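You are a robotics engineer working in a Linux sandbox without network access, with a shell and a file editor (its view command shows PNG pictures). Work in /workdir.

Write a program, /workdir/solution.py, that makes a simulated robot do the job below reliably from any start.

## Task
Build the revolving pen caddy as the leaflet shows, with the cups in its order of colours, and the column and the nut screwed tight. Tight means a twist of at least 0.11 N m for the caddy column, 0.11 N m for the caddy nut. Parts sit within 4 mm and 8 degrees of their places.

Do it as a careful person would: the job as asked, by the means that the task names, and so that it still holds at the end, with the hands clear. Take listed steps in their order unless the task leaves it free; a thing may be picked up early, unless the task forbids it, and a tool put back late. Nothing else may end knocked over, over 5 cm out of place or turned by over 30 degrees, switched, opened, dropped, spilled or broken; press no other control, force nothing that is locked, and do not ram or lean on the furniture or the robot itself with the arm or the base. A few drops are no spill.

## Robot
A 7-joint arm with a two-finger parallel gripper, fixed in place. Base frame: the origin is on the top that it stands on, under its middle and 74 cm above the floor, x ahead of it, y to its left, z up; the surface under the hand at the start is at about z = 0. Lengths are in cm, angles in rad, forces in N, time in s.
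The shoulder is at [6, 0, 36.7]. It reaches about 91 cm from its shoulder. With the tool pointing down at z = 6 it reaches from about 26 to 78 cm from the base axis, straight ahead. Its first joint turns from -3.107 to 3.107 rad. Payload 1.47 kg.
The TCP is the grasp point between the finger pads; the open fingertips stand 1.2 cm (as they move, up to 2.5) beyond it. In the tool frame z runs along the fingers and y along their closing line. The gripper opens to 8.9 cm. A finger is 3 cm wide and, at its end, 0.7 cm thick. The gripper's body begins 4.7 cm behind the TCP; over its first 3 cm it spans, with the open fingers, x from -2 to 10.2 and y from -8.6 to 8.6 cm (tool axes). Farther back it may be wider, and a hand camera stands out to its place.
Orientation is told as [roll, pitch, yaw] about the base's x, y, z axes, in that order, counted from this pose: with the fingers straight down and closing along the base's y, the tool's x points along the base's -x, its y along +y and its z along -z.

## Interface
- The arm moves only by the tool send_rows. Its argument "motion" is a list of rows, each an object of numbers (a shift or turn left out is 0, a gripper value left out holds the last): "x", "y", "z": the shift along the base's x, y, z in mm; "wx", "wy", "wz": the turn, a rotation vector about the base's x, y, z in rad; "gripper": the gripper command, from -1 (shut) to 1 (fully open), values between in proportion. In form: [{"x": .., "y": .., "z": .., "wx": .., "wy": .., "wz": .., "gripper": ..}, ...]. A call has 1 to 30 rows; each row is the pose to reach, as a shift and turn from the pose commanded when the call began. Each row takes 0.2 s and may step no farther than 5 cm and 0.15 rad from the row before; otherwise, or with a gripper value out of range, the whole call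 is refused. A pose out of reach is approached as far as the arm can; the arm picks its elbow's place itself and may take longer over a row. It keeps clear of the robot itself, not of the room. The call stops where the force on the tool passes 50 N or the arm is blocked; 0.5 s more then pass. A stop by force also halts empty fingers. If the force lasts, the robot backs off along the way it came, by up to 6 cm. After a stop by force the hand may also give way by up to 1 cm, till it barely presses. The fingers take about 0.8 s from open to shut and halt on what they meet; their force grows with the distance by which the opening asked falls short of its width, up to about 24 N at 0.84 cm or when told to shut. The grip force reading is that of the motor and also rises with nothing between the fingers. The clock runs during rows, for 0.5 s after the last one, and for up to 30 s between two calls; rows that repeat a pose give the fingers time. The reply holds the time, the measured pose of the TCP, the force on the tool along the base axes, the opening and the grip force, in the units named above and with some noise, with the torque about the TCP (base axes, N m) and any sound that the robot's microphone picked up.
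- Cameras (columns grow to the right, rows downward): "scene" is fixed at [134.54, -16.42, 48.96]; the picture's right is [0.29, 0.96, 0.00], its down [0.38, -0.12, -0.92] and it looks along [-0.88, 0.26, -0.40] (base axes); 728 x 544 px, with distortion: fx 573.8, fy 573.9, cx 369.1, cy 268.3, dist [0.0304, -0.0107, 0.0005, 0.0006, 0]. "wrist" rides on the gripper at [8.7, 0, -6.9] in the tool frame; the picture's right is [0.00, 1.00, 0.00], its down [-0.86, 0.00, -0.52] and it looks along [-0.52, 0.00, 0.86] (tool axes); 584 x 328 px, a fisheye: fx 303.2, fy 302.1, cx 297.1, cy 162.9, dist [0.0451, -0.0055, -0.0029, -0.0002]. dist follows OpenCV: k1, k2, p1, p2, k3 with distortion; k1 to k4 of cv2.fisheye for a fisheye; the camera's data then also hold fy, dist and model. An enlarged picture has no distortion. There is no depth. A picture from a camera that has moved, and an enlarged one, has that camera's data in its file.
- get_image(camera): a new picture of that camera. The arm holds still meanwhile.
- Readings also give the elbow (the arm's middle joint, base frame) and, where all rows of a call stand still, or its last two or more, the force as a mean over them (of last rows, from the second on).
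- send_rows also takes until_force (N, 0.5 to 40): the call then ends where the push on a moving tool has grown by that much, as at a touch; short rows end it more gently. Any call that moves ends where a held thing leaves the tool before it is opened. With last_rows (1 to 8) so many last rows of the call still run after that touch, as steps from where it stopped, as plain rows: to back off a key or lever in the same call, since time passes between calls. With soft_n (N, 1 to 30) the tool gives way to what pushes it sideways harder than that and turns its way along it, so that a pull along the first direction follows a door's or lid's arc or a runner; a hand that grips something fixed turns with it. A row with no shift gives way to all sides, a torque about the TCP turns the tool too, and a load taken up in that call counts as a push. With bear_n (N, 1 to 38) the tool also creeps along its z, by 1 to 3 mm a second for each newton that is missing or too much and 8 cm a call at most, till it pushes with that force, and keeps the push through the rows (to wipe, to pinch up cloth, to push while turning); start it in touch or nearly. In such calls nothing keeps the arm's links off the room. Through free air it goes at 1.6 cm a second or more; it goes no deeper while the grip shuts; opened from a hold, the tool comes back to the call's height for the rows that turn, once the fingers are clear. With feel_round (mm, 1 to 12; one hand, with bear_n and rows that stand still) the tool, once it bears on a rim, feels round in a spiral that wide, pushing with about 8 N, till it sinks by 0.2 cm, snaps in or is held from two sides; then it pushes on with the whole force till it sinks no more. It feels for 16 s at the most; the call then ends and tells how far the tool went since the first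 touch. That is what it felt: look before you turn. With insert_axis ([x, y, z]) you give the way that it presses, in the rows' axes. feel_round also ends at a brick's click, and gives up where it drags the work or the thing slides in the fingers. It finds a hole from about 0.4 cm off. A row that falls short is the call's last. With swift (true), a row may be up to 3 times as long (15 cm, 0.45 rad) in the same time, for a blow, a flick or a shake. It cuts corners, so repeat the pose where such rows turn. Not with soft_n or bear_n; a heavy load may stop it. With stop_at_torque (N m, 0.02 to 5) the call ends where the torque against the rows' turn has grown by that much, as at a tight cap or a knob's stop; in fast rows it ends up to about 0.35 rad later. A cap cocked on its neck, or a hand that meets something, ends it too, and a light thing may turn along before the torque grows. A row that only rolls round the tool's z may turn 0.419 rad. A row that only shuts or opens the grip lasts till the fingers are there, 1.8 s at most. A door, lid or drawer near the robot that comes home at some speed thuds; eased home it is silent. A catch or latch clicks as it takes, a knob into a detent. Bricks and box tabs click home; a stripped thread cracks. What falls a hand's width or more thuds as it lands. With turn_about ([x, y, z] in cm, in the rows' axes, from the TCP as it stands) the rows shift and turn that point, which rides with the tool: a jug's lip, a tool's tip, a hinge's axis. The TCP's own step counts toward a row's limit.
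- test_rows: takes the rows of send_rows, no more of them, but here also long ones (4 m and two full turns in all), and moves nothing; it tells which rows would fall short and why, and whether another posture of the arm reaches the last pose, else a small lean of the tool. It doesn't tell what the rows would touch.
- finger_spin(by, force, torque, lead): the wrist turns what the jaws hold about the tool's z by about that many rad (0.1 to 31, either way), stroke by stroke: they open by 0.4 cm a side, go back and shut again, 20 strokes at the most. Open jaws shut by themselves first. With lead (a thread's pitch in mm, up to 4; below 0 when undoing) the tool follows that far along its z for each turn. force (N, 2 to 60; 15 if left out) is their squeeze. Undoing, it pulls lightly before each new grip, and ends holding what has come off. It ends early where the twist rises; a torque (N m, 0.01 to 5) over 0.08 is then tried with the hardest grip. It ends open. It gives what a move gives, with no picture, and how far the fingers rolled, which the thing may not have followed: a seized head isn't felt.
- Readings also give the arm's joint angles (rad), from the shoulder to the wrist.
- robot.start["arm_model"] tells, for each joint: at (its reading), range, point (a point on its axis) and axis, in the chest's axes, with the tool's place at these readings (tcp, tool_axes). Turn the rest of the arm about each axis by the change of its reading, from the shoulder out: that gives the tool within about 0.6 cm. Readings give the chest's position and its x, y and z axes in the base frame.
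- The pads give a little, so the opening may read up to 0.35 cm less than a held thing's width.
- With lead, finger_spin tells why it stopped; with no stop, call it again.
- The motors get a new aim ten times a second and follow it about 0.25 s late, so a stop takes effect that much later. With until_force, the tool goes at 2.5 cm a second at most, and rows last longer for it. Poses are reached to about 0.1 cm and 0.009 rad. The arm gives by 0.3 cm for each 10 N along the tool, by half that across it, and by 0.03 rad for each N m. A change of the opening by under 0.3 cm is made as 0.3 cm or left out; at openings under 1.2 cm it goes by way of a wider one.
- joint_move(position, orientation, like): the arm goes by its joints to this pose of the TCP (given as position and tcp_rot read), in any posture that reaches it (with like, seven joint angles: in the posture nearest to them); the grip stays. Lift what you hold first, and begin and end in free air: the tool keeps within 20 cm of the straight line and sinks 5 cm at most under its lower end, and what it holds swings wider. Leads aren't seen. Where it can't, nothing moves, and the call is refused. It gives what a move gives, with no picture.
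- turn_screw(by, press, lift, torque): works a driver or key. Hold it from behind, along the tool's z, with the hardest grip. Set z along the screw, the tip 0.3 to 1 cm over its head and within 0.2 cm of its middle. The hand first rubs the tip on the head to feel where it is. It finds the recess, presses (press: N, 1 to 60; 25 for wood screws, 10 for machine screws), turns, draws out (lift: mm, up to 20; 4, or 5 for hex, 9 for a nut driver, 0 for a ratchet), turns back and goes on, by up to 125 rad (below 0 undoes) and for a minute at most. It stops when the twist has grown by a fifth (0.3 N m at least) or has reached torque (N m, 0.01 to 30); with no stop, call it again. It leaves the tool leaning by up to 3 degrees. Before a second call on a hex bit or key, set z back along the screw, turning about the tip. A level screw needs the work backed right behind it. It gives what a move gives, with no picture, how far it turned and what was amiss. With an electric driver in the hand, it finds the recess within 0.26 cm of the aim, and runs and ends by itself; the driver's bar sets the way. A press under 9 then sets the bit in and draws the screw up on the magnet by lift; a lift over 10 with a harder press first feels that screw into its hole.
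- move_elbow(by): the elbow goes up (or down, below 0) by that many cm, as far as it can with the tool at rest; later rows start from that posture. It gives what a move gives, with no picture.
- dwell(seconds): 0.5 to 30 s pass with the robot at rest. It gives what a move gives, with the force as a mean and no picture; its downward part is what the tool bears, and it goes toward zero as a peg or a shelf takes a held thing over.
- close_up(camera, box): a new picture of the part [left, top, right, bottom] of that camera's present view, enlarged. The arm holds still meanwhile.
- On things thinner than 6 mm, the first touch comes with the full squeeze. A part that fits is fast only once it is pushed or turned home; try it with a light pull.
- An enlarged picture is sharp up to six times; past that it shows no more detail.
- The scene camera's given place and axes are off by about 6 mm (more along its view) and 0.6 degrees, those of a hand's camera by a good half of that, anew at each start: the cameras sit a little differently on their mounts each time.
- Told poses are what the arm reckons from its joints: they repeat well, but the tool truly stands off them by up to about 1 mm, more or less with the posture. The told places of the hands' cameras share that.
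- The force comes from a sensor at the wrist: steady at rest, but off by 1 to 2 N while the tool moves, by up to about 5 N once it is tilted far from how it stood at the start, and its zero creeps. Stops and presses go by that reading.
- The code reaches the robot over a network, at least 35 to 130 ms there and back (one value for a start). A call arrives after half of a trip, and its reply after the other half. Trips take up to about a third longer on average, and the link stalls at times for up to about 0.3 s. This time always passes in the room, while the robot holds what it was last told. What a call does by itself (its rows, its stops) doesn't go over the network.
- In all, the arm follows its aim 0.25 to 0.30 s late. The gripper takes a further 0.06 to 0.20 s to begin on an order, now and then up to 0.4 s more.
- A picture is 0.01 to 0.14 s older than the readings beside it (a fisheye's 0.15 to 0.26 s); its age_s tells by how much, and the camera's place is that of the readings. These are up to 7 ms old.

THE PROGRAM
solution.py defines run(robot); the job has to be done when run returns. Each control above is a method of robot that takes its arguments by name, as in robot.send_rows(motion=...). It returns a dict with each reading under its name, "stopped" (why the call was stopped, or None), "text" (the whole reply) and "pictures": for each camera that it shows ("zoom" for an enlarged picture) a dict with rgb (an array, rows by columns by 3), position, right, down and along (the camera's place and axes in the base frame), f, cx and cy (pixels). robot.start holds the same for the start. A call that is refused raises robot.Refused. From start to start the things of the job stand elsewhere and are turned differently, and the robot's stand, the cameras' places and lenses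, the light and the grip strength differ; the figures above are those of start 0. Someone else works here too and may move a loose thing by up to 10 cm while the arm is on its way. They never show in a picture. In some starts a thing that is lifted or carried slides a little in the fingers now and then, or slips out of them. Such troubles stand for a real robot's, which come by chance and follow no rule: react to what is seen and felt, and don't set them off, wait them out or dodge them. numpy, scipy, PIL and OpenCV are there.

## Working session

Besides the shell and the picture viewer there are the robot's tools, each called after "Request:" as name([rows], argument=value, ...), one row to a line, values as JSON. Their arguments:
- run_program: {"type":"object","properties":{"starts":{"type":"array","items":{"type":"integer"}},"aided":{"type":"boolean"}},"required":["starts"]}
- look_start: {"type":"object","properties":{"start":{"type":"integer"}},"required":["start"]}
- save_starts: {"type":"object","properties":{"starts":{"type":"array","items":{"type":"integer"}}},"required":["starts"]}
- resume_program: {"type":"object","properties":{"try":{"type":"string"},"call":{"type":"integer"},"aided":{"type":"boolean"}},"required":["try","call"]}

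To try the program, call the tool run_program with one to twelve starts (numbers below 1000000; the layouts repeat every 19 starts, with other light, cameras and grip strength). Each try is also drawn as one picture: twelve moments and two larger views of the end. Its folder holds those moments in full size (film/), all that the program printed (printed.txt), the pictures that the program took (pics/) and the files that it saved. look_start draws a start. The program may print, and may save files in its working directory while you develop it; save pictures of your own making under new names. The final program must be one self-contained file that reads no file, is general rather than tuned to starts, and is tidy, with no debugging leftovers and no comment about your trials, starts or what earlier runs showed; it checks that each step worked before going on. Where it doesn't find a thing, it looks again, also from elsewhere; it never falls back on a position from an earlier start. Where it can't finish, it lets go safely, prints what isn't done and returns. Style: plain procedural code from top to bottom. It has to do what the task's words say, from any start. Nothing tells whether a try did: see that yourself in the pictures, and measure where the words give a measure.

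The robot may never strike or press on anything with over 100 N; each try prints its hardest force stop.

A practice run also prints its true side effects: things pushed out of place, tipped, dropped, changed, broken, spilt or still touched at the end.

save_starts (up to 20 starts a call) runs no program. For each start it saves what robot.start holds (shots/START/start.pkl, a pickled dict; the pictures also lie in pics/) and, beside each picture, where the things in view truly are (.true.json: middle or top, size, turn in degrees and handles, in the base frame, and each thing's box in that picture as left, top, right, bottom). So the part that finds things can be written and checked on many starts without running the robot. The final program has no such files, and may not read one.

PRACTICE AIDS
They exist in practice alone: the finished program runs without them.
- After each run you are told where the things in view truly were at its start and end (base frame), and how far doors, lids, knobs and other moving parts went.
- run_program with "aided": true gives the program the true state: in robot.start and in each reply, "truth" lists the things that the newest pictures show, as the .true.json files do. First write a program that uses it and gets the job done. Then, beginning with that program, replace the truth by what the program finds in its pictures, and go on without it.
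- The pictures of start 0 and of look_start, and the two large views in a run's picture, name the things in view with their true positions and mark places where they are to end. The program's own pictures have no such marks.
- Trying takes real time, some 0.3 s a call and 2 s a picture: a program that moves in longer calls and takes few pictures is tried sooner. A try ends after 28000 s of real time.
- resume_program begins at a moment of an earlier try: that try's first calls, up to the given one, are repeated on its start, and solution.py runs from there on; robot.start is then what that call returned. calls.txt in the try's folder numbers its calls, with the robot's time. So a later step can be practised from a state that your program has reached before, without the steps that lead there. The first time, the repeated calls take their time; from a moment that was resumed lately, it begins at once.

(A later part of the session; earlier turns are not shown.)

```bash
cd /workdir && cat src/a_head.py src/b_arm.py
```

```text
"""Builds the revolving pen caddy.

The hand camera maps the kit.  Each part is then measured, gripped, measured again in the
fingers, lowered into its place under a force guard and checked in a last picture.  A part that
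lies on its side, or stands where the large deck has to go, is first stood up on a free spot.
Lengths are in cm.  A part's pose is the middle "p" of its underside and its axis "a".
"""
import itertools

import cv2
import numpy as np
from scipy.optimize import least_squares
from scipy.spatial.transform import Rotation

UP = np.array([0.0, 0.0, 1.0])
TOOL_DOWN = np.diag([-1.0, 1.0, -1.0])
CAMERA_AT = np.array([8.7, 0.0, -6.9])
CAMERA_AXES = np.array([[0.0, 1.0, 0.0], [-0.8556, 0.0, -0.5176], [-0.5176, 0.0, 0.8556]])
CUBE = np.array(list(itertools.product((-1.0, 1.0), repeat=3)))
FULL_OPENING = 8.9
BOARD_HALF = np.array([34.0, 16.5])
BOARD_TOP = 0.9

# How far a fit may shift a part along three axes and turn it about them.
FREE = (3.0, 3.0, 3.0, 0.5, 0.5, 0.5)
STANDING = (3.0, 3.0, 0.02, 0.002, 0.002, 0.5)


def seats(count, spread, outer, inner, floor, top, bevel):
    """The cylinders that make a deck's ring of rimmed seats."""
    return [(spread * np.cos(angle), spread * np.sin(angle), *rest)
            for angle in np.arange(count) * 2 * np.pi / count
            for rest in ((outer, floor, top, 0, 0), (-inner, floor, top, 0, bevel))]


# For each deck: its seats' count and distance from the axis, and their rims' radii, floor, top and bevel.
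SEATS = {"large deck": (5, 6.6, 2.76, 2.48, 0.45, 1.2, 0.12), "small deck": (4, 3.8, 1.96, 1.68, 0.45, 1.15, 0.12)}

# Each shape is a list of cylinders: x, y, radius (below 0 for a hole), low and high end, and the ends' bevels.
SHAPES = {
    "board": [(0, 0, 0, 0, BOARD_TOP, 0, 0)],
    "foot": [(0, 0, 6.2, 0, 1.2, 0, 0), (0, 0, 0.7, 0.9, 7.2, 0, 0.11), (0, 0, 0.3, 7.0, 8.2, 0, 0.09)],
    "ring": [(0, 0, 2.1, 0, 1.2, 0, 0), (0, 0, -0.73, 0, 1.2, 0.13, 0.13)],
    "large deck": [(0, 0, 9.5, 0, 0.45, 0, 0), (0, 0, 1.6, 0.45, 3.2, 0, 0), (0, 0, -0.74, 0, 3.2, 0, 0)]
    + seats(*SEATS["large deck"]),
    "collar": [(0, 0, 1.4, 0, 1.0, 0, 0), (0, 0, -0.74, 0, 1.0, 0.12, 0.12)],
    "column": [(0, 0, 1.1, 0, 7.6, 0, 0), (0, 0, 0.5, 7.6, 9.95, 0, 0.1), (0, 0, 0.3, 9.95, 10.95, 0, 0.09)],
    "cup": [(0, 0, 2.4, 0, 8.0, 0.15, 0), (0, 0, -2.18, 0.3, 8.0, 0, 0)],
    "small deck": [(0, 0, 5.8, 0, 0.45, 0, 0), (0, 0, 1.1, 0.45, 2.4, 0, 0), (0, 0, -0.54, 0, 2.4, 0, 0)]
    + seats(*SEATS["small deck"]),
    "nut": [(0, 0, 0.9, 0, 1.82, 0, 0), (0, 0, 1.54, 1.82, 3.7, 0.25, 0.32)],
    "pot": [(0, 0, 1.6, 0, 3.0, 0.12, 0), (0, 0, -1.4, 0.3, 3.0, 0, 0)],
}

# Seen from above, each shape fills a disc of the first radius and fits into one of the second.
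SPOT_SIZES = {"foot": (5.5, 6.5), "ring": (2, 2.5), "large deck": (8.5, 10), "collar": (1.5, 2), "column": (1, 3),
              "cup": (2, 5.5), "small deck": (5, 6), "nut": (1, 2.5), "pot": (1.5, 2.5), "block": (2, 3.5)}

# Hue in degrees, its tolerance and the saturation at which a colour begins, against the board's colour.
COLOURS = {"red": (1, 12, 0.45), "orange": (26, 13, 0.5), "yellow": (49, 11, 0.5), "brass": (45, 12, 0.25),
           "wood": (30, 14, 0.15), "green": (142, 24, 0.18), "teal": (181, 17, 0.18), "blue": (225, 26, 0.2)}
CUP_ORDER = ("blue", "green", "yellow", "red", "orange")

# What is known at the moment: the robot, its last readings and the map of the table.
S = {}


class Trouble(Exception):
    """A step did not work."""


# ---------------------------------------------------------------- geometry

def unit(v):
    return v / np.maximum(np.linalg.norm(v, axis=-1, keepdims=True), 1e-9)


def turn(axis, angle):
    """Rotation matrices about one axis, one for each angle."""
    k = np.cross(np.eye(3), axis)
    angle = np.asarray(angle, float)[..., None, None]
    return np.eye(3) + np.sin(angle) * k + (1 - np.cos(angle)) * (k @ k)


def angle_between(a, b):
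    return np.degrees(np.arccos(np.clip(np.sum(unit(a) * unit(b), -1), -1, 1)))


def frame(axis):
    """The smallest rotation that takes the vertical to this axis."""
    swing = np.cross(UP, axis)
    if np.linalg.norm(swing) < 1e-6:
        return np.eye(3) if axis[2] > 0 else TOOL_DOWN
    return turn(unit(swing), np.radians(angle_between(UP, axis)))


def circle(count):
    angle = np.arange(count) * 2 * np.pi / count
    return np.c_[np.cos(angle), np.sin(angle), np.zeros(count)]


# ---------------------------------------------------------------- kinematics

def load_arm(start):
    model, chest = start["arm_model"], np.array(start["chest position"])
    S["zero"], S["range"] = np.array(model["at"]), np.array(model["range"])
    S["pivots"], S["axes"] = np.array(model["point"]) + chest, unit(np.array(model["axis"]))
    S["tcp"] = np.array(model["tcp"]) + chest
    S["tool"] = Rotation.from_matrix(np.array(model["tool_axes"]).T).as_matrix()


def forward(q):
    """The tool's place and axes, and each joint's pivot and axis, for rows of joint angles."""
    q = np.atleast_2d(q)
    R, shift = np.tile(np.eye(3), (len(q), 1, 1)), np.zeros((len(q), 3))
    pivots, axes = [], []
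    for i in range(7):
        pivots.append(R @ S["pivots"][i] + shift)
        axes.append(R @ S["axes"][i])
        R = R @ turn(S["axes"][i], q[:, i] - S["zero"][i])
        shift = pivots[-1] - R @ S["pivots"][i]
    return R @ S["tcp"] + shift, R @ S["tool"], np.stack(pivots, 1), np.stack(axes, 1)


def postures(p, R, q=None):
    """Joint angles with the elbow on top for these poses, and which of them are usable."""
    p, R = np.atleast_2d(p), R.reshape(-1, 3, 3)
    if q is None:
        wrist = p - 24.7 * R[:, :, 2] - S["pivots"][0]
        q = np.tile([0.0, 0.0, 0.0, 1.9, 0.0, 1.2, 0.0], (len(p), 1))
        q[:, 0] = np.arctan2(wrist[:, 1], wrist[:, 0])
        now = forward(q)[1]
        q[:, 6] = np.arctan2(np.sum(R[:, :, 0] * now[:, :, 1], 1), np.sum(R[:, :, 0] * now[:, :, 0], 1))
    q = np.array(q)
    for _ in range(30):
        at, now, pivots, axes = forward(q)
        miss = np.c_[p - at, 25 * Rotation.from_matrix(R @ now.transpose(0, 2, 1)).as_rotvec()]
        if np.abs(miss).max() < 0.02:
            break
        Jt = np.concatenate([np.cross(axes, at[:, None] - pivots), 25 * axes], 2)
        Jt[:, 2] = 0
        step = (Jt @ np.linalg.solve(Jt.transpose(0, 2, 1) @ Jt + 3 * np.eye(6), miss[..., None]))[..., 0]
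        q += step / np.maximum(1, np.abs(step).max(1) / 0.4)[:, None]
        q[:, 3] = np.clip(q[:, 3], 0.55, 3.2)
    q[:, 6] = (q[:, 6] + np.pi) % (2 * np.pi) - np.pi
    usable = np.all((q > S["range"][:, 0] + 0.07) & (q < S["range"][:, 1] - 0.07), 1)
    usable &= (np.abs(miss).max(1) < 0.1) & (q[:, 3] > 0.68) & (np.abs(q[:, 4]) < 2.0)
    return q, usable & (np.abs(q[:, 5]) > 0.22) & (np.abs(q[:, 0]) < 2.3) & (q[:, 1] > S["lean back"])


# ---------------------------------------------------------------- room to move

def fingertip(opening):
    """How far the fingertips stand beyond the TCP."""
    return 5.5 * np.sqrt(1 - ((opening / 2 - 0.95) / 5.5) ** 2) - 3.04


def hand_balls(opening):
    """The hand as rows of x, y, z, radius and the gap to keep, in the tool frame."""
    half, tip = opening / 2, fingertip(opening)
    elbow = np.array([np.interp(opening, [0, 4, 8.9], v) for v in ([4.5, 6.3, 8.0], [-4.6, -5.2, -7.2])])
    side = [(x, half + 0.35, tip - z, 0.35, 0.12)
            for x in (-1.15, -0.38, 0.38, 1.15) for z in (0.35, 1.1, 1.9, 2.8, 3.65)]
    side += [(x, half + 0.95, tip - z, 0.42, 0.2) for x in (-0.4, 0.4) for z in (1.25, 2.1, 3.0, 3.9)]
    side += [(x, half + 1.05, tip - 4.7, 0.75, 0.3) for x in (-0.8, 0.8)]
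    side += [(0, half + 2.4, tip - 6.0, 1.0, 0.3), (0, *elbow, 1.0, 0.4),
             (0, (elbow[0] + 5) / 2, elbow[1] - 1, 1.0, 0.4)]
    side += [(x, y, -5.9, 1.2, 0.4) for x in (-1.1, 1.1) for y in (0.8, 2.4, 3.9)]
    side += [(x, y, -8.5, 2.0, 0.5) for x in (-0.8, 0.8) for y in (1.1, 3.2)]
    side += [(x, 2.2, -12.0, 3.0, 0.5) for x in (-0.5, 0.5)]
    side += [(-4.4, 0.7, z, 1.45, 0.4) for z in (-8.8, -10.8)] + [(0, 4.4, -16.6, 1.3, 0.5)]
    middle = [(0, 0, -16.0, 4.4, 0.6), (0, 0, -20.0, 4.6, 0.8), (0, 0, -24.5, 5.0, 0.8),
              (9.4, 0, -8.8, 2.2, 0.5), (7.0, 0, -10.3, 1.0, 0.5), (5.0, 0, -11.8, 1.0, 0.5)]
    return np.vstack([side, np.array(side) * [1, -1, 1, 1, 1], middle])


def part_balls(part):
    """Points on the outline of a part, in the form of hand_balls."""
    points = [radius * circle(int(8 + 3 * radius)) + height * UP
              for x, y, radius, low, high, _, _ in SHAPES[part["shape"]] if radius > 0 and x == y == 0
              for height in np.linspace(low, high, 2 + int((high - low) / 2.5))]
    points = part["p"] + np.vstack(points) @ frame(part["a"]).T
    return np.c_[points, np.zeros(len(points)), np.full(len(points), 0.1)]


def cylinders_of(parts, holes=False):
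    """Rows of middle, axis, radius and half length of the cylinders that these parts are made of."""
    rows = [np.zeros((0, 8))]
    for part in parts:
        x, y, radius, low, high, _, _ = np.array(SHAPES[part["shape"]]).T
        middles = part["p"] + np.c_[x, y, (low + high) / 2] @ axes_of(part).T
        rows.append(np.c_[middles, np.tile(part["a"], (len(x), 1)), radius, (high - low) / 2][(radius > 0) | holes])
    return np.vstack(rows)


def axes_of(part):
    return frame(part["a"]) @ turn(UP, part.get("spin", 0.0))


def cylinder_distance(points, cylinder):
    offset = points - cylinder[:3]
    along = offset @ cylinder[3:6]
    out = np.sqrt(np.maximum(np.sum(offset * offset, -1) - along ** 2, 0)) - cylinder[6]
    along = np.abs(along) - cylinder[7]
    return np.hypot(np.maximum(out, 0), np.maximum(along, 0)) + np.minimum(np.maximum(out, along), 0)


def box_distance(points, box):
    middle, axes, half = box
    out = np.abs((points - middle) @ axes) - half
    return np.linalg.norm(np.maximum(out, 0), axis=-1) + np.minimum(out.max(-1), 0)


def room_distance(points, cylinders, near):
    """Distance from points to the table, the boxes of the map and the cylinders; exact up to near."""
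    distance = points[..., 2].copy()
    flat = points.reshape(-1, 3)
    low, high = flat.min(0), flat.max(0)
    for box in S["boxes"].values():
        if np.linalg.norm(box[0] - np.clip(box[0], low, high)) < np.linalg.norm(box[2]) + near:
            distance = np.minimum(distance, box_distance(points, box))
    for cylinder in cylinders:
        if np.linalg.norm(cylinder[:3] - np.clip(cylinder[:3], low, high)) < np.hypot(*cylinder[6:]) + near:
            distance = np.minimum(distance, cylinder_distance(points, cylinder))
    return distance


def hand_room(p, R, balls, cylinders):
    """The free room round each ball at each pose, beyond the gap that it has to keep."""
    points = p[:, None] + balls[:, :3] @ R.transpose(0, 2, 1)
    own = np.vstack([cylinders, S["posts"], S["clutter"]])
    return room_distance(points, own, 9.0) - balls[:, 3] - balls[:, 4]


def arm_room(q, cylinders):
    """The free room round the forearm and the wrist in each posture."""
    pivots = forward(q)[2]
    share = np.array([0.0, 0.35, 0.7, 1.0])[:, None]
    points = pivots[:, None, 3] * (1 - share) + pivots[:, None, 4] * share
    return (room_distance(points, cylinders, 12.0) - [8.0, 7.0, 7.0, 8.0]).min(1)


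def carried_balls(opening):
    held = S["held"]
    return np.vstack([hand_balls(opening)] + ([part_balls(held)] if held else []))


# ---------------------------------------------------------------- moving

def note(reply):
    """Keeps the readings of a reply."""
    S["p"], S["q"] = np.array(reply["position"], float), np.array(reply["joint angles"], float)
    S["R"] = Rotation.from_euler("xyz", reply["tcp_rot"]).as_matrix() @ TOOL_DOWN
    S["opening"] = reply["grip_width"]
    S["force"] = np.array(reply.get("mean force", reply["contact_force"]), float)
    return reply


def row(shift, spin=(0, 0, 0)):
    return dict(zip(("x", "y", "z", "wx", "wy", "wz"), map(float, np.r_[10 * np.array(shift), spin])))


def set_opening(opening):
    return note(S["robot"].send_rows(motion=[{"gripper": float(np.clip(2 * opening / FULL_OPENING - 1, -1, 1))}]))


def slide(p, R=None, step=3.0, **guards):
    """Moves the tool along a straight line; returns why it was stopped, or None."""
    R = S["R"] if R is None else R
    shift, spin = p - S["p"], Rotation.from_matrix(R @ S["R"].T).as_rotvec()
    count = int(np.clip(np.ceil(max(np.linalg.norm(shift) / step, np.linalg.norm(spin) / 0.12)), 1, 30))
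    rows = [row(shift * i / count, spin * i / count) for i in range(1, count + 1)]
    return note(S["robot"].send_rows(motion=rows, **guards))["stopped"]


def way_is_clear(start, end, balls, cylinders, gap):
    """Whether the joints can go straight from one posture to the other."""
    count = int(np.abs((end - start) * [3, 3, 2, 2, 1.5, 1.5, 0.6]).max() / 0.07) + 3
    share = np.linspace(0, 1, count)
    q = start + (end - start) * share[:, None]
    p, R = forward(q)[:2]
    room = np.minimum(hand_room(p, R, balls, cylinders).min(1), arm_room(q, cylinders))
    gone = np.r_[0, np.cumsum(np.linalg.norm(np.diff(p, axis=0), axis=1))]
    need = np.minimum(gap, np.minimum(room[0] + 0.1 * gone, room[-1] + 0.1 * (gone[-1] - gone)) - 0.3)
    return bool(np.all(room >= need))


def raised(q, share):
    """A posture on the way from this one to a high one with the tool down."""
    return q + share * (np.array([q[0], -0.2, 0.0, 1.75, 0.0, 1.59, q[6]]) - q)


def joint_move(q, pose=None):
    p, R = pose or [v[0] for v in forward(q)[:2]]
    angles = Rotation.from_matrix(R @ TOOL_DOWN).as_euler("xyz")
    reply = note(S["robot"].joint_move(position=p.tolist(), orientation=angles.tolist(), like=q.tolist()))
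    if reply["stopped"]:
        raise Trouble("stopped on the way: " + reply["stopped"])


def travel(p, R, q):
    """Goes to a pose in free air, by the lowest way that is clear of the map; tells whether there was one."""
    shares = (0.0, 0.15, 0.3, 0.5, 0.75, 1.0)
    balls, cylinders = carried_balls(S["opening"]), cylinders_of(S["parts"] + S["built"])
    refusals = 0
    for first, last in sorted(itertools.product(shares, shares), key=lambda s: sum(s) + 0.1 * np.count_nonzero(s)):
        way = [S["q"]] + [raised(S["q"], first)] * (first > 0) + [raised(q, last)] * (last > 0) + [q]
        legs = list(zip(way, way[1:]))
        if not all(way_is_clear(a, b, balls, cylinders, 2.0) for a, b in legs):
            continue
        stops = [a + (b - a) * share for a, b in legs
                 for share in np.linspace(0, 1, 2 + int(abs(b[0] - a[0]) / 1.2))[1:]]
        try:
            for stop in stops[:-1]:
                joint_move(stop)
            joint_move(q, (p, R))
            return True
        except S["robot"].Refused:
            refusals += 1
            if refusals > 3:
                break
    return False


def begin(robot):
    S.clear()
    S.update(robot=robot, parts=[], built=[], held=None, mount=np.zeros(6))
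    S["lean back"], S["clutter"] = -0.7, np.zeros((0, 8))
    S["boxes"] = {"stand": (np.array([0.0, 3.5, 8.2]), np.eye(3), np.array([14.0, 17.5, 1.8]))}
    S["posts"] = np.array([[6, 0, 27, 0, 0, 1, 6.8, 17], [0, 0, 3.3, 0, 0, 1, 13, 3.3],
                           [-10, 17.5, 60, 0, 0, 1, 3.5, 50]], float)
    load_arm(robot.start)
    note(robot.start)
```

```bash
cd /workdir && cat src/c_eye.py src/d_look.py
```

```text
# ---------------------------------------------------------------- pictures

def camera_of(view):
    """The camera's place and its axes as rows, put right by what is known of the hand camera's mount."""
    axes = np.array([view["right"], view["down"], view["along"]])
    return view["position"] + S["mount"][:3] @ axes, Rotation.from_rotvec(S["mount"][3:]).as_matrix().T @ axes


def pixels(view, points):
    place, axes = camera_of(view)
    seen = (points - place) @ axes.T
    off = np.maximum(np.hypot(seen[..., 0], seen[..., 1]), 1e-9)
    angle = np.minimum(np.arctan2(off, seen[..., 2]), 1.4)
    radius = fisheye(view, angle) if view.get("model") == "fisheye" else np.tan(angle)
    return seen[..., :2] * (radius / off)[..., None] * [view["f"], view.get("fy", view["f"])] + [view["cx"], view["cy"]]


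def fisheye(view, angle):
    return angle * np.polyval(np.r_[view["dist"][::-1], 1], angle ** 2)


def sample(image, at):
    """The image's values at these pixels; NaN where it shows nothing."""
    flat = at.reshape(-1, 2).astype(np.float32)
    rows = np.resize(flat, (len(flat) // 1024 + 1, 1024, 2))
    values = cv2.remap(image, rows, None, cv2.INTER_LINEAR, borderValue=(np.nan,) * 4)
    return values.reshape(rows.size // 2, -1)[:len(flat)].reshape(at.shape[:-1] + image.shape[2:])


def covered(view, bodies):
    """The pixels behind which these convex bodies lie, each given by its corners."""
    mask = np.zeros(view["rgb"].shape[:2], np.uint8)
    for corners in bodies:
        outline = np.clip(pixels(view, corners), -5000, 5000).round().astype(np.int32)
        cv2.fillConvexPoly(mask, cv2.convexHull(outline), 1)
    return mask > 0


def corners_of(cylinders, margin):
    ends = np.array([-1, 1])[:, None, None] * UP
    return [c[:3] + ((c[6] + margin) * circle(20) + (c[7] + margin) * ends).reshape(-1, 3) @ frame(c[3:6]).T
            for c in cylinders]


def view_of(picture):
    """A picture of the hand camera with the logarithm of its colours, in which the robot is blanked out."""
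    view = dict(picture)
    view["log"] = cv2.GaussianBlur(np.log(picture["rgb"].astype(np.float32) + 12), (0, 0), 0.9)
    hand = [S["p"] + (ball[:3] + ball[3] * CUBE * [1.1, 1.05, 1.25]) @ S["R"].T
            for ball in hand_balls(S["opening"]) if ball[2] > -7.5]
    view["log"][covered(view, hand)] = np.nan
    return view


def plan_grid(half, pitch, height):
    """Points on a level plane, in rows along y and columns along x."""
    x, y = (np.arange(-h, h + pitch / 2, pitch) for h in half)
    return np.stack(np.meshgrid(x, y, [height]), -1)[:, :, 0]


def mean_of(stack, least=1.0):
    """The mean along the first axis of the values that aren't NaN, counting at least so many."""
    stack = np.array(stack)
    return np.nansum(stack, 0) / np.maximum(np.sum(~np.isnan(stack), 0), least)


# ---------------------------------------------------------------- the board

def board_rim():
    """Points round the board in its own frame, and the directions that lead off it."""
    points, outward = [], []
    for axis, side in itertools.product((0, 1), (-1, 1)):
        along = np.arange(1 - BOARD_HALF[1 - axis], BOARD_HALF[1 - axis], 1.5)
        across = side * np.eye(3)[axis]
        points.append(BOARD_HALF[axis] * across + along[:, None] * np.eye(3)[1 - axis] + BOARD_TOP * UP)
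        outward.append(np.tile(across, (len(along), 1)))
    return np.vstack(points), np.vstack(outward)


def find_board(views):
    """The board, roughly: the dark oblong of its size on the light table."""
    grid = plan_grid((70, 90), 1.0, 0.6) + [30, 0, 0]
    plans = [sample(view["log"].mean(2), pixels(view, grid)) for view in views]
    slope = mean_of([np.clip(np.gradient(plan), -0.15, 0.15) for plan in plans]).astype(np.float32)
    slope = [cv2.GaussianBlur(s, (0, 0), 0.8) for s in slope[::-1]]
    points, outward = board_rim()
    best = (-np.inf,)
    for yaw in np.radians(np.arange(0, 180, 2.0)):
        axes = turn(UP, yaw)
        cells = np.round(points @ axes.T).astype(int) + 40
        score = 0
        for k in (0, 1):
            kernel = np.zeros((81, 81), np.float32)
            np.add.at(kernel, (cells[:, 1], cells[:, 0]), outward @ axes[k])
            score = score + cv2.filter2D(slope[k], -1, kernel, borderType=cv2.BORDER_CONSTANT)
        if score.max() > best[0]:
            best = score.max(), grid.reshape(-1, 3)[score.argmax()] * [1, 1, 0], yaw
    return dict(shape="board", p=best[1], a=UP, spin=best[2])


def off_board(points):
    """How far outside the board's rim these points lie; below 0 inside."""
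    middle, axes, _ = S["boxes"]["board"]
    return (np.abs((points - middle) @ axes)[..., :2] - BOARD_HALF).max(-1)


def board_colour(view):
    """The board's colour in this picture, or in the last one that showed enough of it."""
    middle, axes, _ = S["boxes"]["board"]
    points = middle + plan_grid(BOARD_HALF - 1, 1.0, BOARD_TOP).reshape(-1, 3) @ axes.T
    colours = sample(view["log"], pixels(view, points))
    shown = ~np.isnan(colours[:, 0])
    colours = colours[shown][thickness(cylinders_of(S["parts"] + S["built"]), camera_of(view)[0], points[shown]) == 0]
    if len(colours) > 25:
        S["board colour"] = np.median(colours, 0)
    return S.get("board colour")


def colour_map(view, colour):
    """How surely each pixel has this colour, from 0 to 1."""
    if "light" not in view:
        tint = view["log"] - board_colour(view)
        view["light"], view["tint"] = tint.mean(2), tint @ np.complex64(np.exp(2j * np.pi * np.arange(3) / 3))
    if colour not in view:
        light, strength = view["light"], np.abs(view["tint"])
        grey = np.clip((0.3 - strength) / 0.1, 0, 1)
        if colour == "white":
            share = grey * (light - 0.12) / 0.3
        elif colour == "dark":
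            share = grey * (4 * np.minimum((view["tint"] * np.exp(1j)).real, 0.05) - light - 0.17) / 0.3
        else:
            hue, tolerance, least = COLOURS[colour]
            miss = np.abs(np.angle(view["tint"] * np.exp(-1j * np.radians(hue)), True))
            share = np.clip((strength - least) / (0.15 + least / 2), 0, 1) * np.clip(3 - 3 * miss / tolerance, 0, 1)
        view[colour] = np.clip(share, 0, 1).astype(np.float32)
    return view[colour]


# ---------------------------------------------------------------- fitting parts to pictures

def thickness(cylinders, eye, points, beyond=0.0):
    """How much material lies on the rays from the eye to the points, and so far beyond them."""
    length = np.linalg.norm(points - eye, axis=-1, keepdims=True)
    rays, start, axis = (points - eye) / length, eye - cylinders[:, :3], cylinders[:, 3:6]
    climb, level = rays @ axis.T + 1e-9, np.sum(start * axis, 1)
    start = start - level[:, None] * axis
    a, b = np.maximum(1 - climb ** 2, 1e-9), rays @ start.T
    root = np.sqrt(np.maximum(b * b - a * (np.sum(start * start, 1) - cylinders[:, 6] ** 2), 0))
    middle, half = -level / climb, cylinders[:, 7] / np.abs(climb)
    enter = np.maximum(np.maximum((-b - root) / a, middle - half), 0)
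    leave = np.minimum(np.minimum((-b + root) / a, middle + half), length + beyond)
    return np.maximum(leave - enter, 0) @ np.sign(cylinders[:, 6])


def edges_of(part, eye, others):
    """The part's edge points that the eye sees, and the directions across the edges, away from the material."""
    own, axes, axis = cylinders_of([part], True), axes_of(part), part["a"]
    if part["shape"] == "board":
        points, outward = (v @ axes.T for v in board_rim())
        tangents = np.cross(UP, outward)
        return part["p"] + points, unit(np.cross(part["p"] + points - eye, tangents)), tangents
    edges = []
    for middle, radius, half, drawn in zip(own[:, :3], own[:, 6], own[:, 7], SHAPES[part["shape"]]):
        spokes = circle(int(14 + 9 * abs(radius))) @ axes.T
        around, out = spokes @ np.cross(axis, np.eye(3)), np.sign(radius) * spokes
        for end, bevel in zip((-1, 1), drawn[5:]):
            corner = middle + radius * out + end * half * axis
            for cut in [end * axis, out][:1 + (bevel > 0)]:
                edges.append(np.hstack([corner - bevel * cut, around, out + end * axis, np.full((len(out), 1), bevel)]))
        toward = eye - middle - axis * (axis @ (eye - middle))
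        if 0 < radius < np.linalg.norm(toward) and half > 0.45:
            line = middle + np.linspace(0.25 - half, half - 0.25, int(3 + 4 * half))[:, None] * axis
            for side in (-1, 1):
                spoke = turn(axis, side * np.arccos(radius / np.linalg.norm(toward))) @ unit(toward)
                edges.append(np.hstack([line + radius * spoke, np.tile(np.r_[axis, spoke, 0], (len(line), 1))]))
    edges = np.vstack(edges)
    edges = edges[thickness(np.vstack([own, others]), eye, edges[:, :3]) < 0.06 + 1.45 * edges[:, 9]]
    points, tangents, outward = edges[:, :3], edges[:, 3:6], edges[:, 6:9]
    across = unit(np.cross(points - eye, tangents))
    return points, across * np.where(np.sum(across * outward, 1) < 0, -1, 1)[:, None], tangents


def match(view, image, points, across, tangents, reach):
    """For each edge point: how far across it the image has an edge, how clear that is, and the pixel size.

    An image of one layer tells where a colour is, and counts only edges that lead out of it."""
    at = pixels(view, points)
    step = (pixels(view, points + 0.01 * across) - at) / 0.01
    side = unit(pixels(view, points + 0.01 * tangents) - at)
    pixel = 1 / np.linalg.norm(step, axis=1)
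    pitch = np.maximum(pixel, reach / 20)
    count = int(np.clip(reach / np.median(pitch), 2, 20))
    line = at[:, None] + (np.arange(-count - 2, count + 3) * pitch[:, None])[..., None] * step[:, None]
    profile = sum(sample(image, line + shift * side[:, None]) for shift in (-1.5, 0, 1.5)) / 3
    change = profile[:, 2:] - profile[:, :-2]
    strength = np.linalg.norm(change, axis=2) if image.ndim == 3 else np.maximum(-0.5 * change, 0)
    shown = ~np.isnan(strength[:, count:count + 3]).any(1)
    before, peak, after = (np.nan_to_num(strength[:, k:2 * count + 1 + k]) for k in range(3))
    clear = np.where((peak >= before) & (peak > after), peak ** 2 / (peak ** 2 + 0.01), 0)
    index = np.arange(-count, count + 1)
    best = np.arange(len(at)), np.argmax(clear * np.exp(-(index / count) ** 2), 1)
    finer = (after - before)[best] / np.maximum(2 * (2 * peak - before - after)[best], 1e-6)
    return (index[best[1]] + np.clip(finer, -0.5, 0.5)) * pitch, np.where(shown, clear[best], np.nan), pixel


def observe(part, view, reach, by_colour, others):
    """Matches a part's edges in one picture; by colour, only those of its outline."""
    eye = camera_of(view)[0]
    points, across, tangents = edges_of(part, eye, others)
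    keep = ~np.isnan(sample(view["log"], pixels(view, points))[:, 0])
    if by_colour:
        keep &= thickness(cylinders_of([part]), eye, points + 0.12 * across, 50.0) == 0
    if keep.sum() < 8:
        return None
    points, across, tangents = points[keep], across[keep], tangents[keep]
    image = colour_map(view, part["colour"]) if by_colour else view["log"]
    offset, clear, pixel = match(view, image, points, across, tangents, reach)
    keep = ~np.isnan(clear)
    return [v[keep] for v in (points, across, offset, clear, pixel)] if keep.sum() >= 8 else None


def middle_of(part):
    return part["p"] + part["a"] * height_of(part) / 2


def height_of(part):
    return max(cylinder[4] for cylinder in SHAPES[part["shape"]])


def moved(part, shift, spin):
    """The part shifted, and turned about its middle."""
    axes = Rotation.from_rotvec(spin).as_matrix() @ axes_of(part)
    level = frame(axes[:, 2]).T @ axes[:, 0]
    return dict(part, p=middle_of(part) + shift - axes[:, 2] * height_of(part) / 2, a=axes[:, 2],
                spin=np.arctan2(level[1], level[0]))


def fit(parts, views, reaches, by_colour=False, slack=FREE, axes=np.eye(3), others=(), mount=False):
    """Moves parts till their edges lie on those in the pictures; with mount, the hand camera moves too.

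    slack tells how far they may be expected to shift along these axes and to turn about them."""
    parts, blocking = list(parts), cylinders_of(others)
    stiffness = np.r_[np.tile(slack, len(parts)), np.array([0.4] * 3 + [0.008] * 3) * (mount + 1e-4)] ** -2.0
    gone = np.r_[np.zeros(6 * len(parts)), S["mount"] * mount]
    for reach in reaches:
        rows, offsets, weights, spreads = [], [], [], []
        for (k, part), view in itertools.product(enumerate(parts), views):
            seen = observe(part, view, reach, by_colour, blocking)
            if seen:
                points, across, offset, clear, pixel = seen
                eye, camera = camera_of(view)
                rows.append(np.zeros((len(points), len(gone))))
                rows[-1][:, 6 * k:6 * k + 6] = np.c_[across @ axes, np.cross(points - middle_of(part), across) @ axes]
                rows[-1][:, -6:] = -np.c_[across @ camera.T, np.cross(points - eye, across) @ camera.T] * mount
                offsets.append(offset)
                weights.append(clear * min(1.0, 60 / len(points)))
                spreads.append(np.sqrt((0.5 * pixel) ** 2 + (0.12 * reach) ** 2 + 0.012 ** 2))
        if not rows:
            break
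        J, offset, weight, spread = np.vstack(rows), *map(np.concatenate, (offsets, weights, spreads))
        step = np.zeros(len(gone))
        for tolerance in (8.0, 4.0, 2.0, 1.5, 1.5):
            trust = weight / spread ** 2 / (1 + ((offset - J @ step) / (tolerance * spread)) ** 2) ** 1.5
            step = np.linalg.solve((J.T * trust) @ J + np.diag(stiffness), (J.T * trust) @ offset - stiffness * gone)
        gone += step
        parts = [moved(part, axes @ own[:3], axes @ own[3:]) for part, own in zip(parts, step.reshape(-1, 6))]
        if mount:
            S["mount"] = gone[-6:].copy()
    return parts


def support(part, views, by_colour=False, others=(), loose=0.05):
    """The share of the part's edge points that the pictures bear out, and how many were in sight."""
    found = [observe(part, view, 0.1 + loose, by_colour, cylinders_of(others)) for view in views]
    borne = [clear * np.exp(-(offset / np.hypot(1.3 * pixel, loose + 0.07 * by_colour)) ** 2)
             for _, _, offset, clear, pixel in filter(None, found)]
    borne = np.concatenate(borne + [[]])
    return borne.sum() / max(len(borne), 20), len(borne)


# ---------------------------------------------------------------- other things on the table

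def rays_of(view, at):
    """The directions in which the hand camera sees these pixels."""
    off = (at - [view["cx"], view["cy"]]) / [view["f"], view["fy"]]
    angles = np.linspace(0, 1.3, 200)
    angle = np.interp(np.linalg.norm(off, axis=1), fisheye(view, angles), angles)
    return np.c_[unit(off) * np.sin(angle)[:, None], np.cos(angle)] @ camera_of(view)[1]


def raised_marks(views):
    """The places of the marks above the table that two pictures have in common."""
    finder, marks, places = cv2.SIFT_create(contrastThreshold=0.02), [], [np.zeros((0, 3))]
    for view in views:
        grey = cv2.normalize(cv2.cvtColor(view["rgb"], cv2.COLOR_RGB2GRAY), None, 0, 255, cv2.NORM_MINMAX)
        spots, looks = finder.detectAndCompute(grey, np.uint8(~np.isnan(view["log"][..., 0])))
        if len(spots) > 10:
            marks.append((camera_of(view)[0], rays_of(view, cv2.KeyPoint_convert(spots)), unit(np.sqrt(looks))))
    for (eye, rays, looks), (other_eye, other_rays, other_looks) in itertools.combinations(marks, 2):
        base, cosine = other_eye - eye, rays @ other_rays.T
        far = ((rays @ base)[:, None] - cosine * (other_rays @ base)) / np.maximum(1 - cosine ** 2, 1e-6)
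        height = eye[2] + far * rays[:, 2:]
        meet = (np.abs(unit(np.cross(rays, base)) @ other_rays.T) < 0.025) & (cosine < 0.98)
        likeness = np.where(meet & (far > 10) & (height < 34), looks @ other_looks.T, 0)
        second, first = np.sort(likeness, 1)[:, -2:].T
        best = likeness.argmax(1)
        sure = (first > 0.87) & (1 - first < 0.7 * (1 - second)) & (likeness.argmax(0)[best] == np.arange(len(best)))
        places.append((eye + rays * far[np.arange(len(best)), best][:, None])[sure])
    places = np.vstack(places)
    return places[places[:, 2] > 2.5]


# ---------------------------------------------------------------- finding parts

def spots(shape, colour, views, known):
    """Places where a thing of this colour and about this size may be, the likeliest first."""
    middle, axes, half = S["boxes"]["stand"]
    hidden = corners_of(cylinders_of(known), 0.35) + [middle + (half + 0.5) * CUBE]
    maps = [np.where(covered(view, hidden), np.float32(np.nan), colour_map(view, colour)) for view in views]
    inner, outer = SPOT_SIZES[shape]
    apart = np.linalg.norm(plan_grid((outer + 2, outer + 2), 0.5, 0), axis=2)
    core, halo = np.float32(apart <= inner), np.float32(np.abs(apart - outer - 1) <= 1)
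    middle, axes, _ = S["boxes"]["board"]
    found = []
    for height in (1.7, 4.0, 7.0, 11.0, 17.0)[:5 if S["built"] else 2]:
        grid = middle + plan_grid(BOARD_HALF + 24, 0.5, height) @ axes.T
        for view in views:
            if height not in view:
                view[height] = pixels(view, grid).astype(np.float32)
        plan = np.float32(mean_of([sample(m, view[height]) for m, view in zip(maps, views)], min(2, len(views))))
        score = cv2.filter2D(plan, -1, core / core.sum() - halo / halo.sum()) - 0.004 * height
        peaks = (score == cv2.dilate(score, core.astype(np.uint8))) & (score > 0.15)
        found += zip(score[peaks], grid[peaks])
    places = []
    for _, place in sorted(found, key=lambda f: -f[0]):
        if all(np.linalg.norm((place - other)[:2]) > inner + 1 for other in places):
            places.append(place)
    return places


def lowest(part):
    return part_balls(part)[:, 2].min()


def guesses(shape, colour, place):
    """The ways in which a part may rest at this place."""
    axes = [UP] if shape in ("foot", "large deck", "small deck") else [UP, -UP, *circle(8)]
    parts = [moved(dict(shape=shape, colour=colour, p=place, a=axis), 0, (0, 0, 0)) for axis in axes]
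    parts = [dict(part, p=part["p"] + place - middle_of(part)) for part in parts]
    if place[2] < 5:
        floor = BOARD_TOP * np.clip(0.5 - off_board(place) / 3, 0, 1)
        parts = [dict(part, p=part["p"] + (floor - lowest(part)) * UP) for part in parts]
    return parts


def best_spin(part, views, others=()):
    """The deck turned so that its seats lie on those in the pictures."""
    count = SEATS[part["shape"]][0]
    turned = [dict(part, spin=spin) for spin in np.arange(0, 2 * np.pi / count, 0.06)]
    return max(turned, key=lambda deck: support(deck, views, others=others, loose=0.15)[0])


def settle(part, views, others):
    """The part fitted from a rough pose, and how well the pictures bear it out."""
    slack = STANDING if part["shape"] == "foot" else FREE
    part, = fit([part], views, (1.6, 1.2, 0.8, 0.5, 0.3), True, slack, others=others)
    if part["shape"] in SEATS:
        part = best_spin(part, views, others)
    part, = fit([part], views, (0.3, 0.2, 0.12), False, slack, others=others)
    return part, (support(part, views, True, others)[0] + support(part, views, False, others)[0]) / 2


def find(shape, colour, views, known, tries=4):
    """The best match for a part in these pictures and its score."""
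    best = None, 0.0
    for place in spots(shape, colour, views, known)[:tries]:
        showing = [view for view in views if not np.isnan(sample(view["log"], pixels(view, place))[0])]
        showing = sorted(showing, key=lambda view: np.linalg.norm(view["position"] - place) / view["f"])[:4]
        near = [other for other in known if np.linalg.norm(other["p"] - place) < 22]
        for guess in guesses(shape, colour, place):
            part, score = settle(guess, showing, near)
            if score > best[1] and lowest(part) > -0.8:
                best = part, score
        if best[1] > 0.55:
            break
    return best


# ---------------------------------------------------------------- looking

def look(target=None, radius=None):
    """A picture from where the hand is; given a target, an enlarged one of so wide a ring round it."""
    robot = S["robot"]
    note(robot.dwell(seconds=0.5))
    if target is None:
        return view_of(robot.get_image(camera="wrist")["pictures"]["wrist"])
    right, down, along = CAMERA_AXES @ S["R"].T
    lens = dict(robot.start["pictures"]["wrist"], position=S["p"] + S["R"] @ CAMERA_AT, right=right, down=down, along=along)
    size = np.array(lens["rgb"].shape[1::-1])
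    half = np.clip(lens["f"] * radius / np.linalg.norm(target - lens["position"]), 30, size[1] / 2)
    middle = np.clip(pixels(lens, target), half, size - half)
    box = [int(v) for v in np.r_[middle - half, middle + half]]
    return view_of(robot.close_up(camera="wrist", box=box)["pictures"]["zoom"])


def joint_travel(q):
    """A measure of how far the arm has to go to these postures."""
    return np.abs(q - S["q"]) @ [1.0, 1.0, 0.0, 0.7, 0.4, 0.4, 0.25]


def go_to_best(p, R, cost, gap=1.5):
    """Travels to the cheapest of these poses that the arm can reach with room to spare."""
    q, usable = postures(p, R)
    p, R, q, cost = p[usable], R[usable], q[usable], cost[usable]
    if len(q):
        cylinders = cylinders_of(S["parts"] + S["built"])
        room = np.minimum(hand_room(p, R, carried_balls(S["opening"]), cylinders).min(1), arm_room(q, cylinders))
        cost = cost + 0.5 * joint_travel(q) + np.maximum(0, np.abs(q[:, 4]) - 0.8)
        for k in [k for k in np.argsort(cost) if room[k] > gap][:6]:
            if travel(p[k], R[k], q[k]):
                return True
    return False


def aim_camera(target, distance, tilt=25.0, earlier=(), across=None, others=()):
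    """Points the camera at a target from about this tilt, past the other parts and not as in earlier views.

    With across, the picture's long side lies in that direction."""
    sights = np.vstack([UP] + [np.cos(t) * UP + np.sin(t) * circle(12) for t in np.radians([13, 26, 40, 54])])
    cost = np.abs(angle_between(sights, UP) - tilt) / 15
    near = target + np.vstack([1.5 * circle(6), 0 * UP])
    cost += [6 * np.mean(thickness(cylinders_of(others), target + distance * s, near) > 0) for s in sights]
    for view in earlier:
        cost += np.maximum(0, 50 - angle_between(sights, view["position"] - target)) / 10
    aimed = turn(UP, np.arange(12) * np.pi / 6) @ TOOL_DOWN @ turn(np.array([0.0, 1.0, 0.0]), 0.44)
    R = np.vstack([frame(sight) @ aimed for sight in sights])
    sights, cost = np.repeat(sights, 12, 0), np.repeat(cost, 12)
    cost += angle_between(R[:, :, 2], -UP) / 40
    if across is not None:
        cost += 4 * (1 - np.abs(R[:, :, 1] @ across))
    for view in earlier:
        cost += 0.7 * (1 + R[:, :, 1] @ view["right"])
    for farther in (1.0, 1.25, 1.6):
        if go_to_best(target + farther * distance * sights - R @ CAMERA_AT, R, cost):
            return True
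    return False


def board_views(spread=(-28, -9, 9, 28), aside=0.0):
    """Pictures from high over the board, from its nearer end to the other."""
    middle, axes, _ = S["boxes"]["board"]
    targets = [middle + axes @ [along, aside, 0] for along in spread]
    if np.linalg.norm(targets[0] - S["p"]) > np.linalg.norm(targets[-1] - S["p"]):
        targets.reverse()
    return [look() for target in targets if aim_camera(target, 46, 0, across=axes[:, 1])]


def fit_board(views, mount):
    board, = fit([find_board(views)], views, (2.0, 1.5, 1.0, 0.7, 0.5), slack=STANDING, mount=mount)
    S["boxes"]["board"] = board["p"] * [1, 1, 0], axes_of(board), np.r_[BOARD_HALF, BOARD_TOP]
    for view in views:
        board_colour(view)
    return support(board, views, loose=0.3)[0]


def first_look():
    """Finds the board, keeping high over the table; returns the pictures."""
    S["boxes"]["unseen"] = np.zeros(3), np.eye(3), np.array([150.0, 150.0, 29.0])
    set_opening(0.0)
    slide(np.r_[S["p"][:2], max(S["p"][2], 40.0)])
    views, side = [], np.sign(S["p"][1]) or 1.0
    for bearings in ((45, 0, -45), (-72, 72)):
        for bearing in side * np.radians(bearings):
            R = turn(UP, bearing) @ turn(np.array([1.0, 0.0, 0.0]), -0.45) @ turn(UP, np.pi / 2) @ TOOL_DOWN
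            p = S["pivots"][0] * [1, 1, 0] + turn(UP, bearing) @ [44, 0, 56] - R @ CAMERA_AT
            if go_to_best(p[None], R[None], np.zeros(1)):
                views.append(look())
        if fit_board(views, False) > 0.3:
            views += board_views()
            if fit_board(views, True) > 0.3:
                return views
    raise Trouble("the kit's board is not to be seen")
```

```bash
cd /workdir && cat dev/base.py dev/tail.py dev/e6.py dev/t9.py dev/t13.py
```

```text
import pickle, sys, json, glob, time, os, warnings
sys.path.insert(0,'/workdir/dev')
from mont import mont
for f in sorted(glob.glob('/workdir/src/[a-z]_*.py')): exec(compile(open(f).read(), f, 'exec'))
np.set_printoptions(precision=2, suppress=True, linewidth=170)
class Fake:
    class Refused(Exception): pass
def start_of(s):
    r = Fake(); r.start = pickle.load(open(f'/workdir/shots/{s}/start.pkl','rb')); begin(r); return r.start
def truth_of(s):
    T=[]
    for f in glob.glob(f'/workdir/shots/{s}/pics/*scene*.true.json'):
        d=json.load(open(f)); T+= d if isinstance(d,list) else d.get('things',d)
    return T
def true_board(T):
    col=[t for t in T if t['name']=='caddy column'][0]; u=turn(UP,np.radians(col['yaw']))
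    return np.array(col['centre'])*[1,1,0]-u@[20,-5,0], u
def old_view(p, opening=0.0):
    A=np.array([p['right'],p['down'],p['along']]); S['R']=A.T@CAMERA_AXES; S['p']=p['position']-S['R']@CAMERA_AT; S['opening']=opening
    return view_of(p)
NAMES={'caddy foot':('foot','dark'),'bearing ring':('ring','blue'),'large deck':('large deck','white'),'small deck':('small deck','white'),'brass collar':('collar','brass'),'caddy column':('column','silver'),'caddy nut':('nut','dark'),'clip pot':('pot','teal')}
for c in 'blue green yellow red orange'.split(): NAMES[c+' pen cup']=('cup',c)
def true_parts(T):
    out=[]
    for t in T:
        if t['name'] not in NAMES: continue
        sh,col=NAMES[t['name']]
        if any(o['shape']==sh and np.linalg.norm(o['c']-t['centre'])<.5 for o in out): continue
        h=max(r[4] for r in SHAPES[sh])
        out.append(dict(shape=sh,colour=col,c=np.array(t['centre']),p=np.array(t['centre'])-h/2*UP,a=UP.copy(),spin=np.radians(t['yaw']),tilt=t.get('tilt',0),yaw=t['yaw']))
    return out
def draw(view, parts, gain=1.5, scale=1, others=None):
    im=np.clip(view['rgb']*gain,0,255).astype(np.uint8)
    im=cv2.resize(im,None,fx=scale,fy=scale,interpolation=cv2.INTER_CUBIC)
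    for part in parts:
        P=edges_of(part,camera_of(view)[0],np.zeros((0,8)) if others is None else others)[0]
        for u in (pixels(view,P)+.5)*scale-.5:
            if np.abs(u).max()<5000: cv2.circle(im,(int(u[0]*16),int(u[1]*16)),12,(255,0,255),-1,cv2.LINE_AA,4)
    return im
def plot(X, m=None, u=None, k=2.5):
    im=np.full((int(150*k),int(140*k),3),255,np.uint8)
    f=lambda p:(int((p[0]+40)*k),int((80-p[1])*k))
    cv2.rectangle(im,f((-14,-14)),f((14,21)),(150,150,150),1)
    if m is not None:
        for b in m+board_rim()[0]@u.T: cv2.circle(im,f(b),1,(0,0,0),-1)
    for x in X:
        c=cv2.applyColorMap(np.uint8([[np.clip(x[2]/30*255,0,255)]]),cv2.COLORMAP_JET)[0,0][::-1]
        cv2.circle(im,f(x),2,tuple(int(v) for v in c),-1)
    cv2.rectangle(im,(0,0),(im.shape[1]-1,20),(0,0,0),-1)
    return im
def load(d):
    log, marks = pickle.load(open(f'/workdir/runs/{d}/log.pkl','rb'))
    for _,_,r,_ in log:
        if isinstance(r,dict):
            for p in r.get('pictures',{}).values(): p['rgb']=cv2.imdecode(p['rgb'],1)
    return log, marks
def load_views(d):
    log, marks = load(d); r=Fake(); r.start=log[0][2]; begin(r); V={}; T=[]
    for k,(n,kw,r,_) in enumerate(log):
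        if not isinstance(r,dict): continue
        if 'position' in r: note(r)
        T+=r.get('truth',[])
        if n in('get_image','close_up'): V[k+1]=view_of(list(r['pictures'].values())[0])
    survey=[v for k,v in V.items() if k<=marks[0][0]]
    groups={}
    for m in marks[1:]: groups.setdefault(m[1],(m[2],[]))[1].append(V[m[0]])
    return survey, groups, T


# ---- development only: records the replies
import pickle as _pickle, time as _time, traceback as _tb
class _Rec:
    def __init__(self, robot):
        self._r, self.start, self.Refused, self.log = robot, robot.start, robot.Refused, []
        self.log.append(('start', {}, robot.start, 0))
    def __getattr__(self, name):
        def call(**kw):
            try:
                r = getattr(self._r, name)(**kw)
            except self.Refused as e:
                self.log.append((name, kw, str(e), _time.process_time())); print('refused', name, str(e)[:150]); raise
            self.log.append((name, kw, r, _time.process_time()))
            for t in r.get('truth', []): pass
            return r
        return call
_run = run
def run(robot):
    rec = _Rec(robot)
    try:
        _run(rec)
    except Exception:
        print(_tb.format_exc()[-900:])
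    finally:
        for _, _, r, _ in rec.log:
            if isinstance(r, dict):
                for p in r.get('pictures', {}).values():
                    p['rgb'] = cv2.imencode('.png', p['rgb'])[1]
        _pickle.dump((rec.log, S.get('marks', [])), open('log.pkl', 'wb'))
        print('calls', len(rec.log), 'cpu', round(_time.process_time()))

def mark(*a): S.setdefault('marks', []).append((len(S['robot'].log),) + a)
def run(robot):
    begin(robot)
    views = first_look(); mark('survey')
    print('mount', S['mount'].round(3), len(views))
    T = {}
    for n, kw, r, _ in robot.log:
        for t in (r.get('truth', []) if isinstance(r, dict) else []):
            T[t['name'] + str(np.round(np.array(t['centre'][:2]) / 3) if 'pot' in t['name'] else '')] = t
    S['boxes']['unseen'] = np.zeros(3), np.eye(3), np.array([150.0, 150.0, 10.0])
    for t in T.values():
        if 'leaflet' in t['name']: print(t)
    m, axes, _ = S['boxes']['board']
    col = np.array(T['caddy column']['centre']); s = np.sign((col - m) @ axes[:, 0])
    S['boxes']['leaf'] = m + s * axes @ [25, 42, 0], axes, np.array([40, 20, 28.])
    S['lean back'] = -0.75
    full = robot.start['position'][0] in (28.48, 46.03, 34.75)
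    for key, t in T.items():
        if t['name'] not in ('caddy foot', 'caddy nut') and t.get('tilt', 0) < 10 and not (full and ('deck' in key or 'ring' in key or 'collar' in key or 'column' in key or 'blue' in key)): continue
        c = np.array(t['centre']); d = {'caddy foot': 24, 'large deck': 30, 'small deck': 24}.get(t['name'], 20)
        rad = {'caddy foot': 8, 'large deck': 11, 'small deck': 7.5}.get(t['name'], 7 if 'cup' in key or 'column' in key else 4)
        got = []
        for k in range(3 if full or 'foot' in key else 2):
            if aim_camera(c, d, 35 if full else 28, got):
                got.append(look(c, rad)); mark(key, t)
            else: print('no view of', key, c)
exec(open('dev/base.py').read())
KIT=[('cup',c) for c in CUP_ORDER]+[('pot','teal')]*4+[('ring','blue'),('collar','brass'),('large deck','white'),('small deck','white'),('foot','dark'),('nut','dark')]
for s in map(int,sys.argv[1:]):
    start_of(s); L=pickle.load(open(f'runs/008_start{s}/log.pkl','rb'))
    T=sum([l[2] for l in L[::-1]],[]); m,u=true_board(T); P=true_parts(T)
    V=[old_view(p) for t,p,_ in L if t!='scene']; t=time.time()
    sc=find_board(V[1:4]); mid,A,_=S['boxes']['board']; print(s,'board',sc,(mid-m)[:2],np.degrees(np.arcsin(np.cross(u[:,0],A[:,0])[2])).round(2))
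    V=V[1:4]+V[5:9]
    for sh,col in KIT:
        part,score=find(sh,col,V,S['parts'])
        if part is None: print(sh,col,'NONE'); continue
        S['parts'].append(part)
        q=min([p for p in P if (p['shape'],p['colour'])==(sh,col)],key=lambda p:np.linalg.norm(p['c']-middle_of(part)))
        e=np.linalg.norm(middle_of(part)-q['c']); ti=angle_between(part['a'],UP)
        print('  %s %s %.2f e%.1f t%.0f/%.0f%s'%(sh,col[:2],score,e,ti,q['tilt'],' <<<' if e>1 or abs(ti-q['tilt'])>15 else ''),end=';')
    print('\n  block',spots('block','wood',V,S['parts'])[:2], [p['c'] for p in P if p['shape']=='column'][:1],time.time()-t)
__name__='x'
exec(open('dev/t12.py').read())
D={}
for s in (1,6,17):
    parts,G=prep(s); D[s]=(parts,G,S['mount'].copy())
def total(key,refit=False):
    tot=0
    for s,(parts,G,m) in D.items():
        S['mount']=m; vs=G[key][1]; q=parts[key]
        if refit:
            up=G[key][0].get('tilt',0)<3
            if up and 'column' not in key: q=dict(q,p=np.r_[q['p'][:2],.9])
            parts[key]=q=fit([q],vs,(.15,.1,.1),slack=(3,3,.002,.002,.002,.5) if up else FREE)[0]
        for v in vs:
            o=observe(q,v,.15,False,np.zeros((0,8))); tot+=np.mean(o[3]*np.exp(-(o[2]/.045)**2))/9
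    return tot
def opt(key,names,x,make):
    x=np.array(x,float)
    for it in range(4):
        make(x); base=total(key,True)
        for i in range(len(x)):
            ds=np.array([-.09,-.06,-.03,0,.03,.06,.09])/(1 if it<2 else 2.5); sc=[]
            for d in ds: y=x.copy(); y[i]+=d; make(y); sc.append(total(key))
            x[i]+=ds[int(np.argmax(sc))]
    make(x); print(key,round(total(key,True),3),dict(zip(names.split(),x.round(2).tolist())))
def deck(name,n,H):
    def make(x):
        R,pl,hub,hole,top,sp,ou,inn,st,bv=x
        SHAPES[name]=[(0,0,R,0,pl,0,0),(0,0,hub,pl,top,0,0),(0,0,-hole,0,top,0,0)]+seats(n,sp,ou,inn,pl,st,bv)
    return make
nm='R plate hub hole top spread outer inner stop bevel'
opt('large deck',nm,[9.5,.45,1.6,.74,3.2,6.6,2.76,2.48,1.2,.12],deck('large deck',5,3.2))
opt('small deck',nm,[5.8,.45,1.1,.54,2.4,3.8,1.96,1.68,1.15,.12],deck('small deck',4,2.4))
def mk(x): SHAPES['foot']=[(0,0,x[0],0,x[1],0,0),(0,0,x[2],.9,x[3],0,x[4]),(0,0,x[5],7,x[6],0,x[7])]
opt('caddy foot','R h sp top b stud top2 b2',[6.2,1.2,.7,7.2,.11,.3,8.2,.09],mk)
def mk(x): SHAPES['column']=[(0,0,x[0],0,7.6,0,0),(0,0,x[1],7.6,x[2],0,x[3]),(0,0,x[4],x[2],x[5],0,x[6])]
opt('caddy column','R pin top b stud top2 b2',[1.1,.5,9.95,.1,.3,10.95,.09],mk)
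def mk(x): SHAPES['nut']=[(0,0,x[0],0,x[1],0,0),(0,0,x[2],x[1],x[3],x[4],x[5])]
opt('caddy nut','shank h R top b0 b1',[.9,1.82,1.54,3.7,.25,.32],mk)
def mk(x): SHAPES['cup']=[(0,0,x[0],0,x[1],x[2],0),(0,0,-x[3],x[4],x[1],0,0)]
opt('blue pen cup','R h b inner floor',[2.4,8,.15,2.18,.3],mk)
def mk(x): SHAPES['ring']=[(0,0,x[0],0,x[1],0,0),(0,0,-x[2],0,x[1],x[3],x[3])]
opt('bearing ring','R h hole b',[2.1,1.2,.73,.13],mk)
def mk(x): SHAPES['collar']=[(0,0,x[0],0,x[1],0,0),(0,0,-x[2],0,x[1],x[3],x[3])]
opt('brass collar','R h hole b',[1.4,1,.73,.12],mk)
S['mount']=D[1][2]; parts,G,_=D[1]
mont([draw(G[k][1][0],[parts[k]],1.2,1.5) for k in ('large deck','small deck')],2,'dev/a.png')
```

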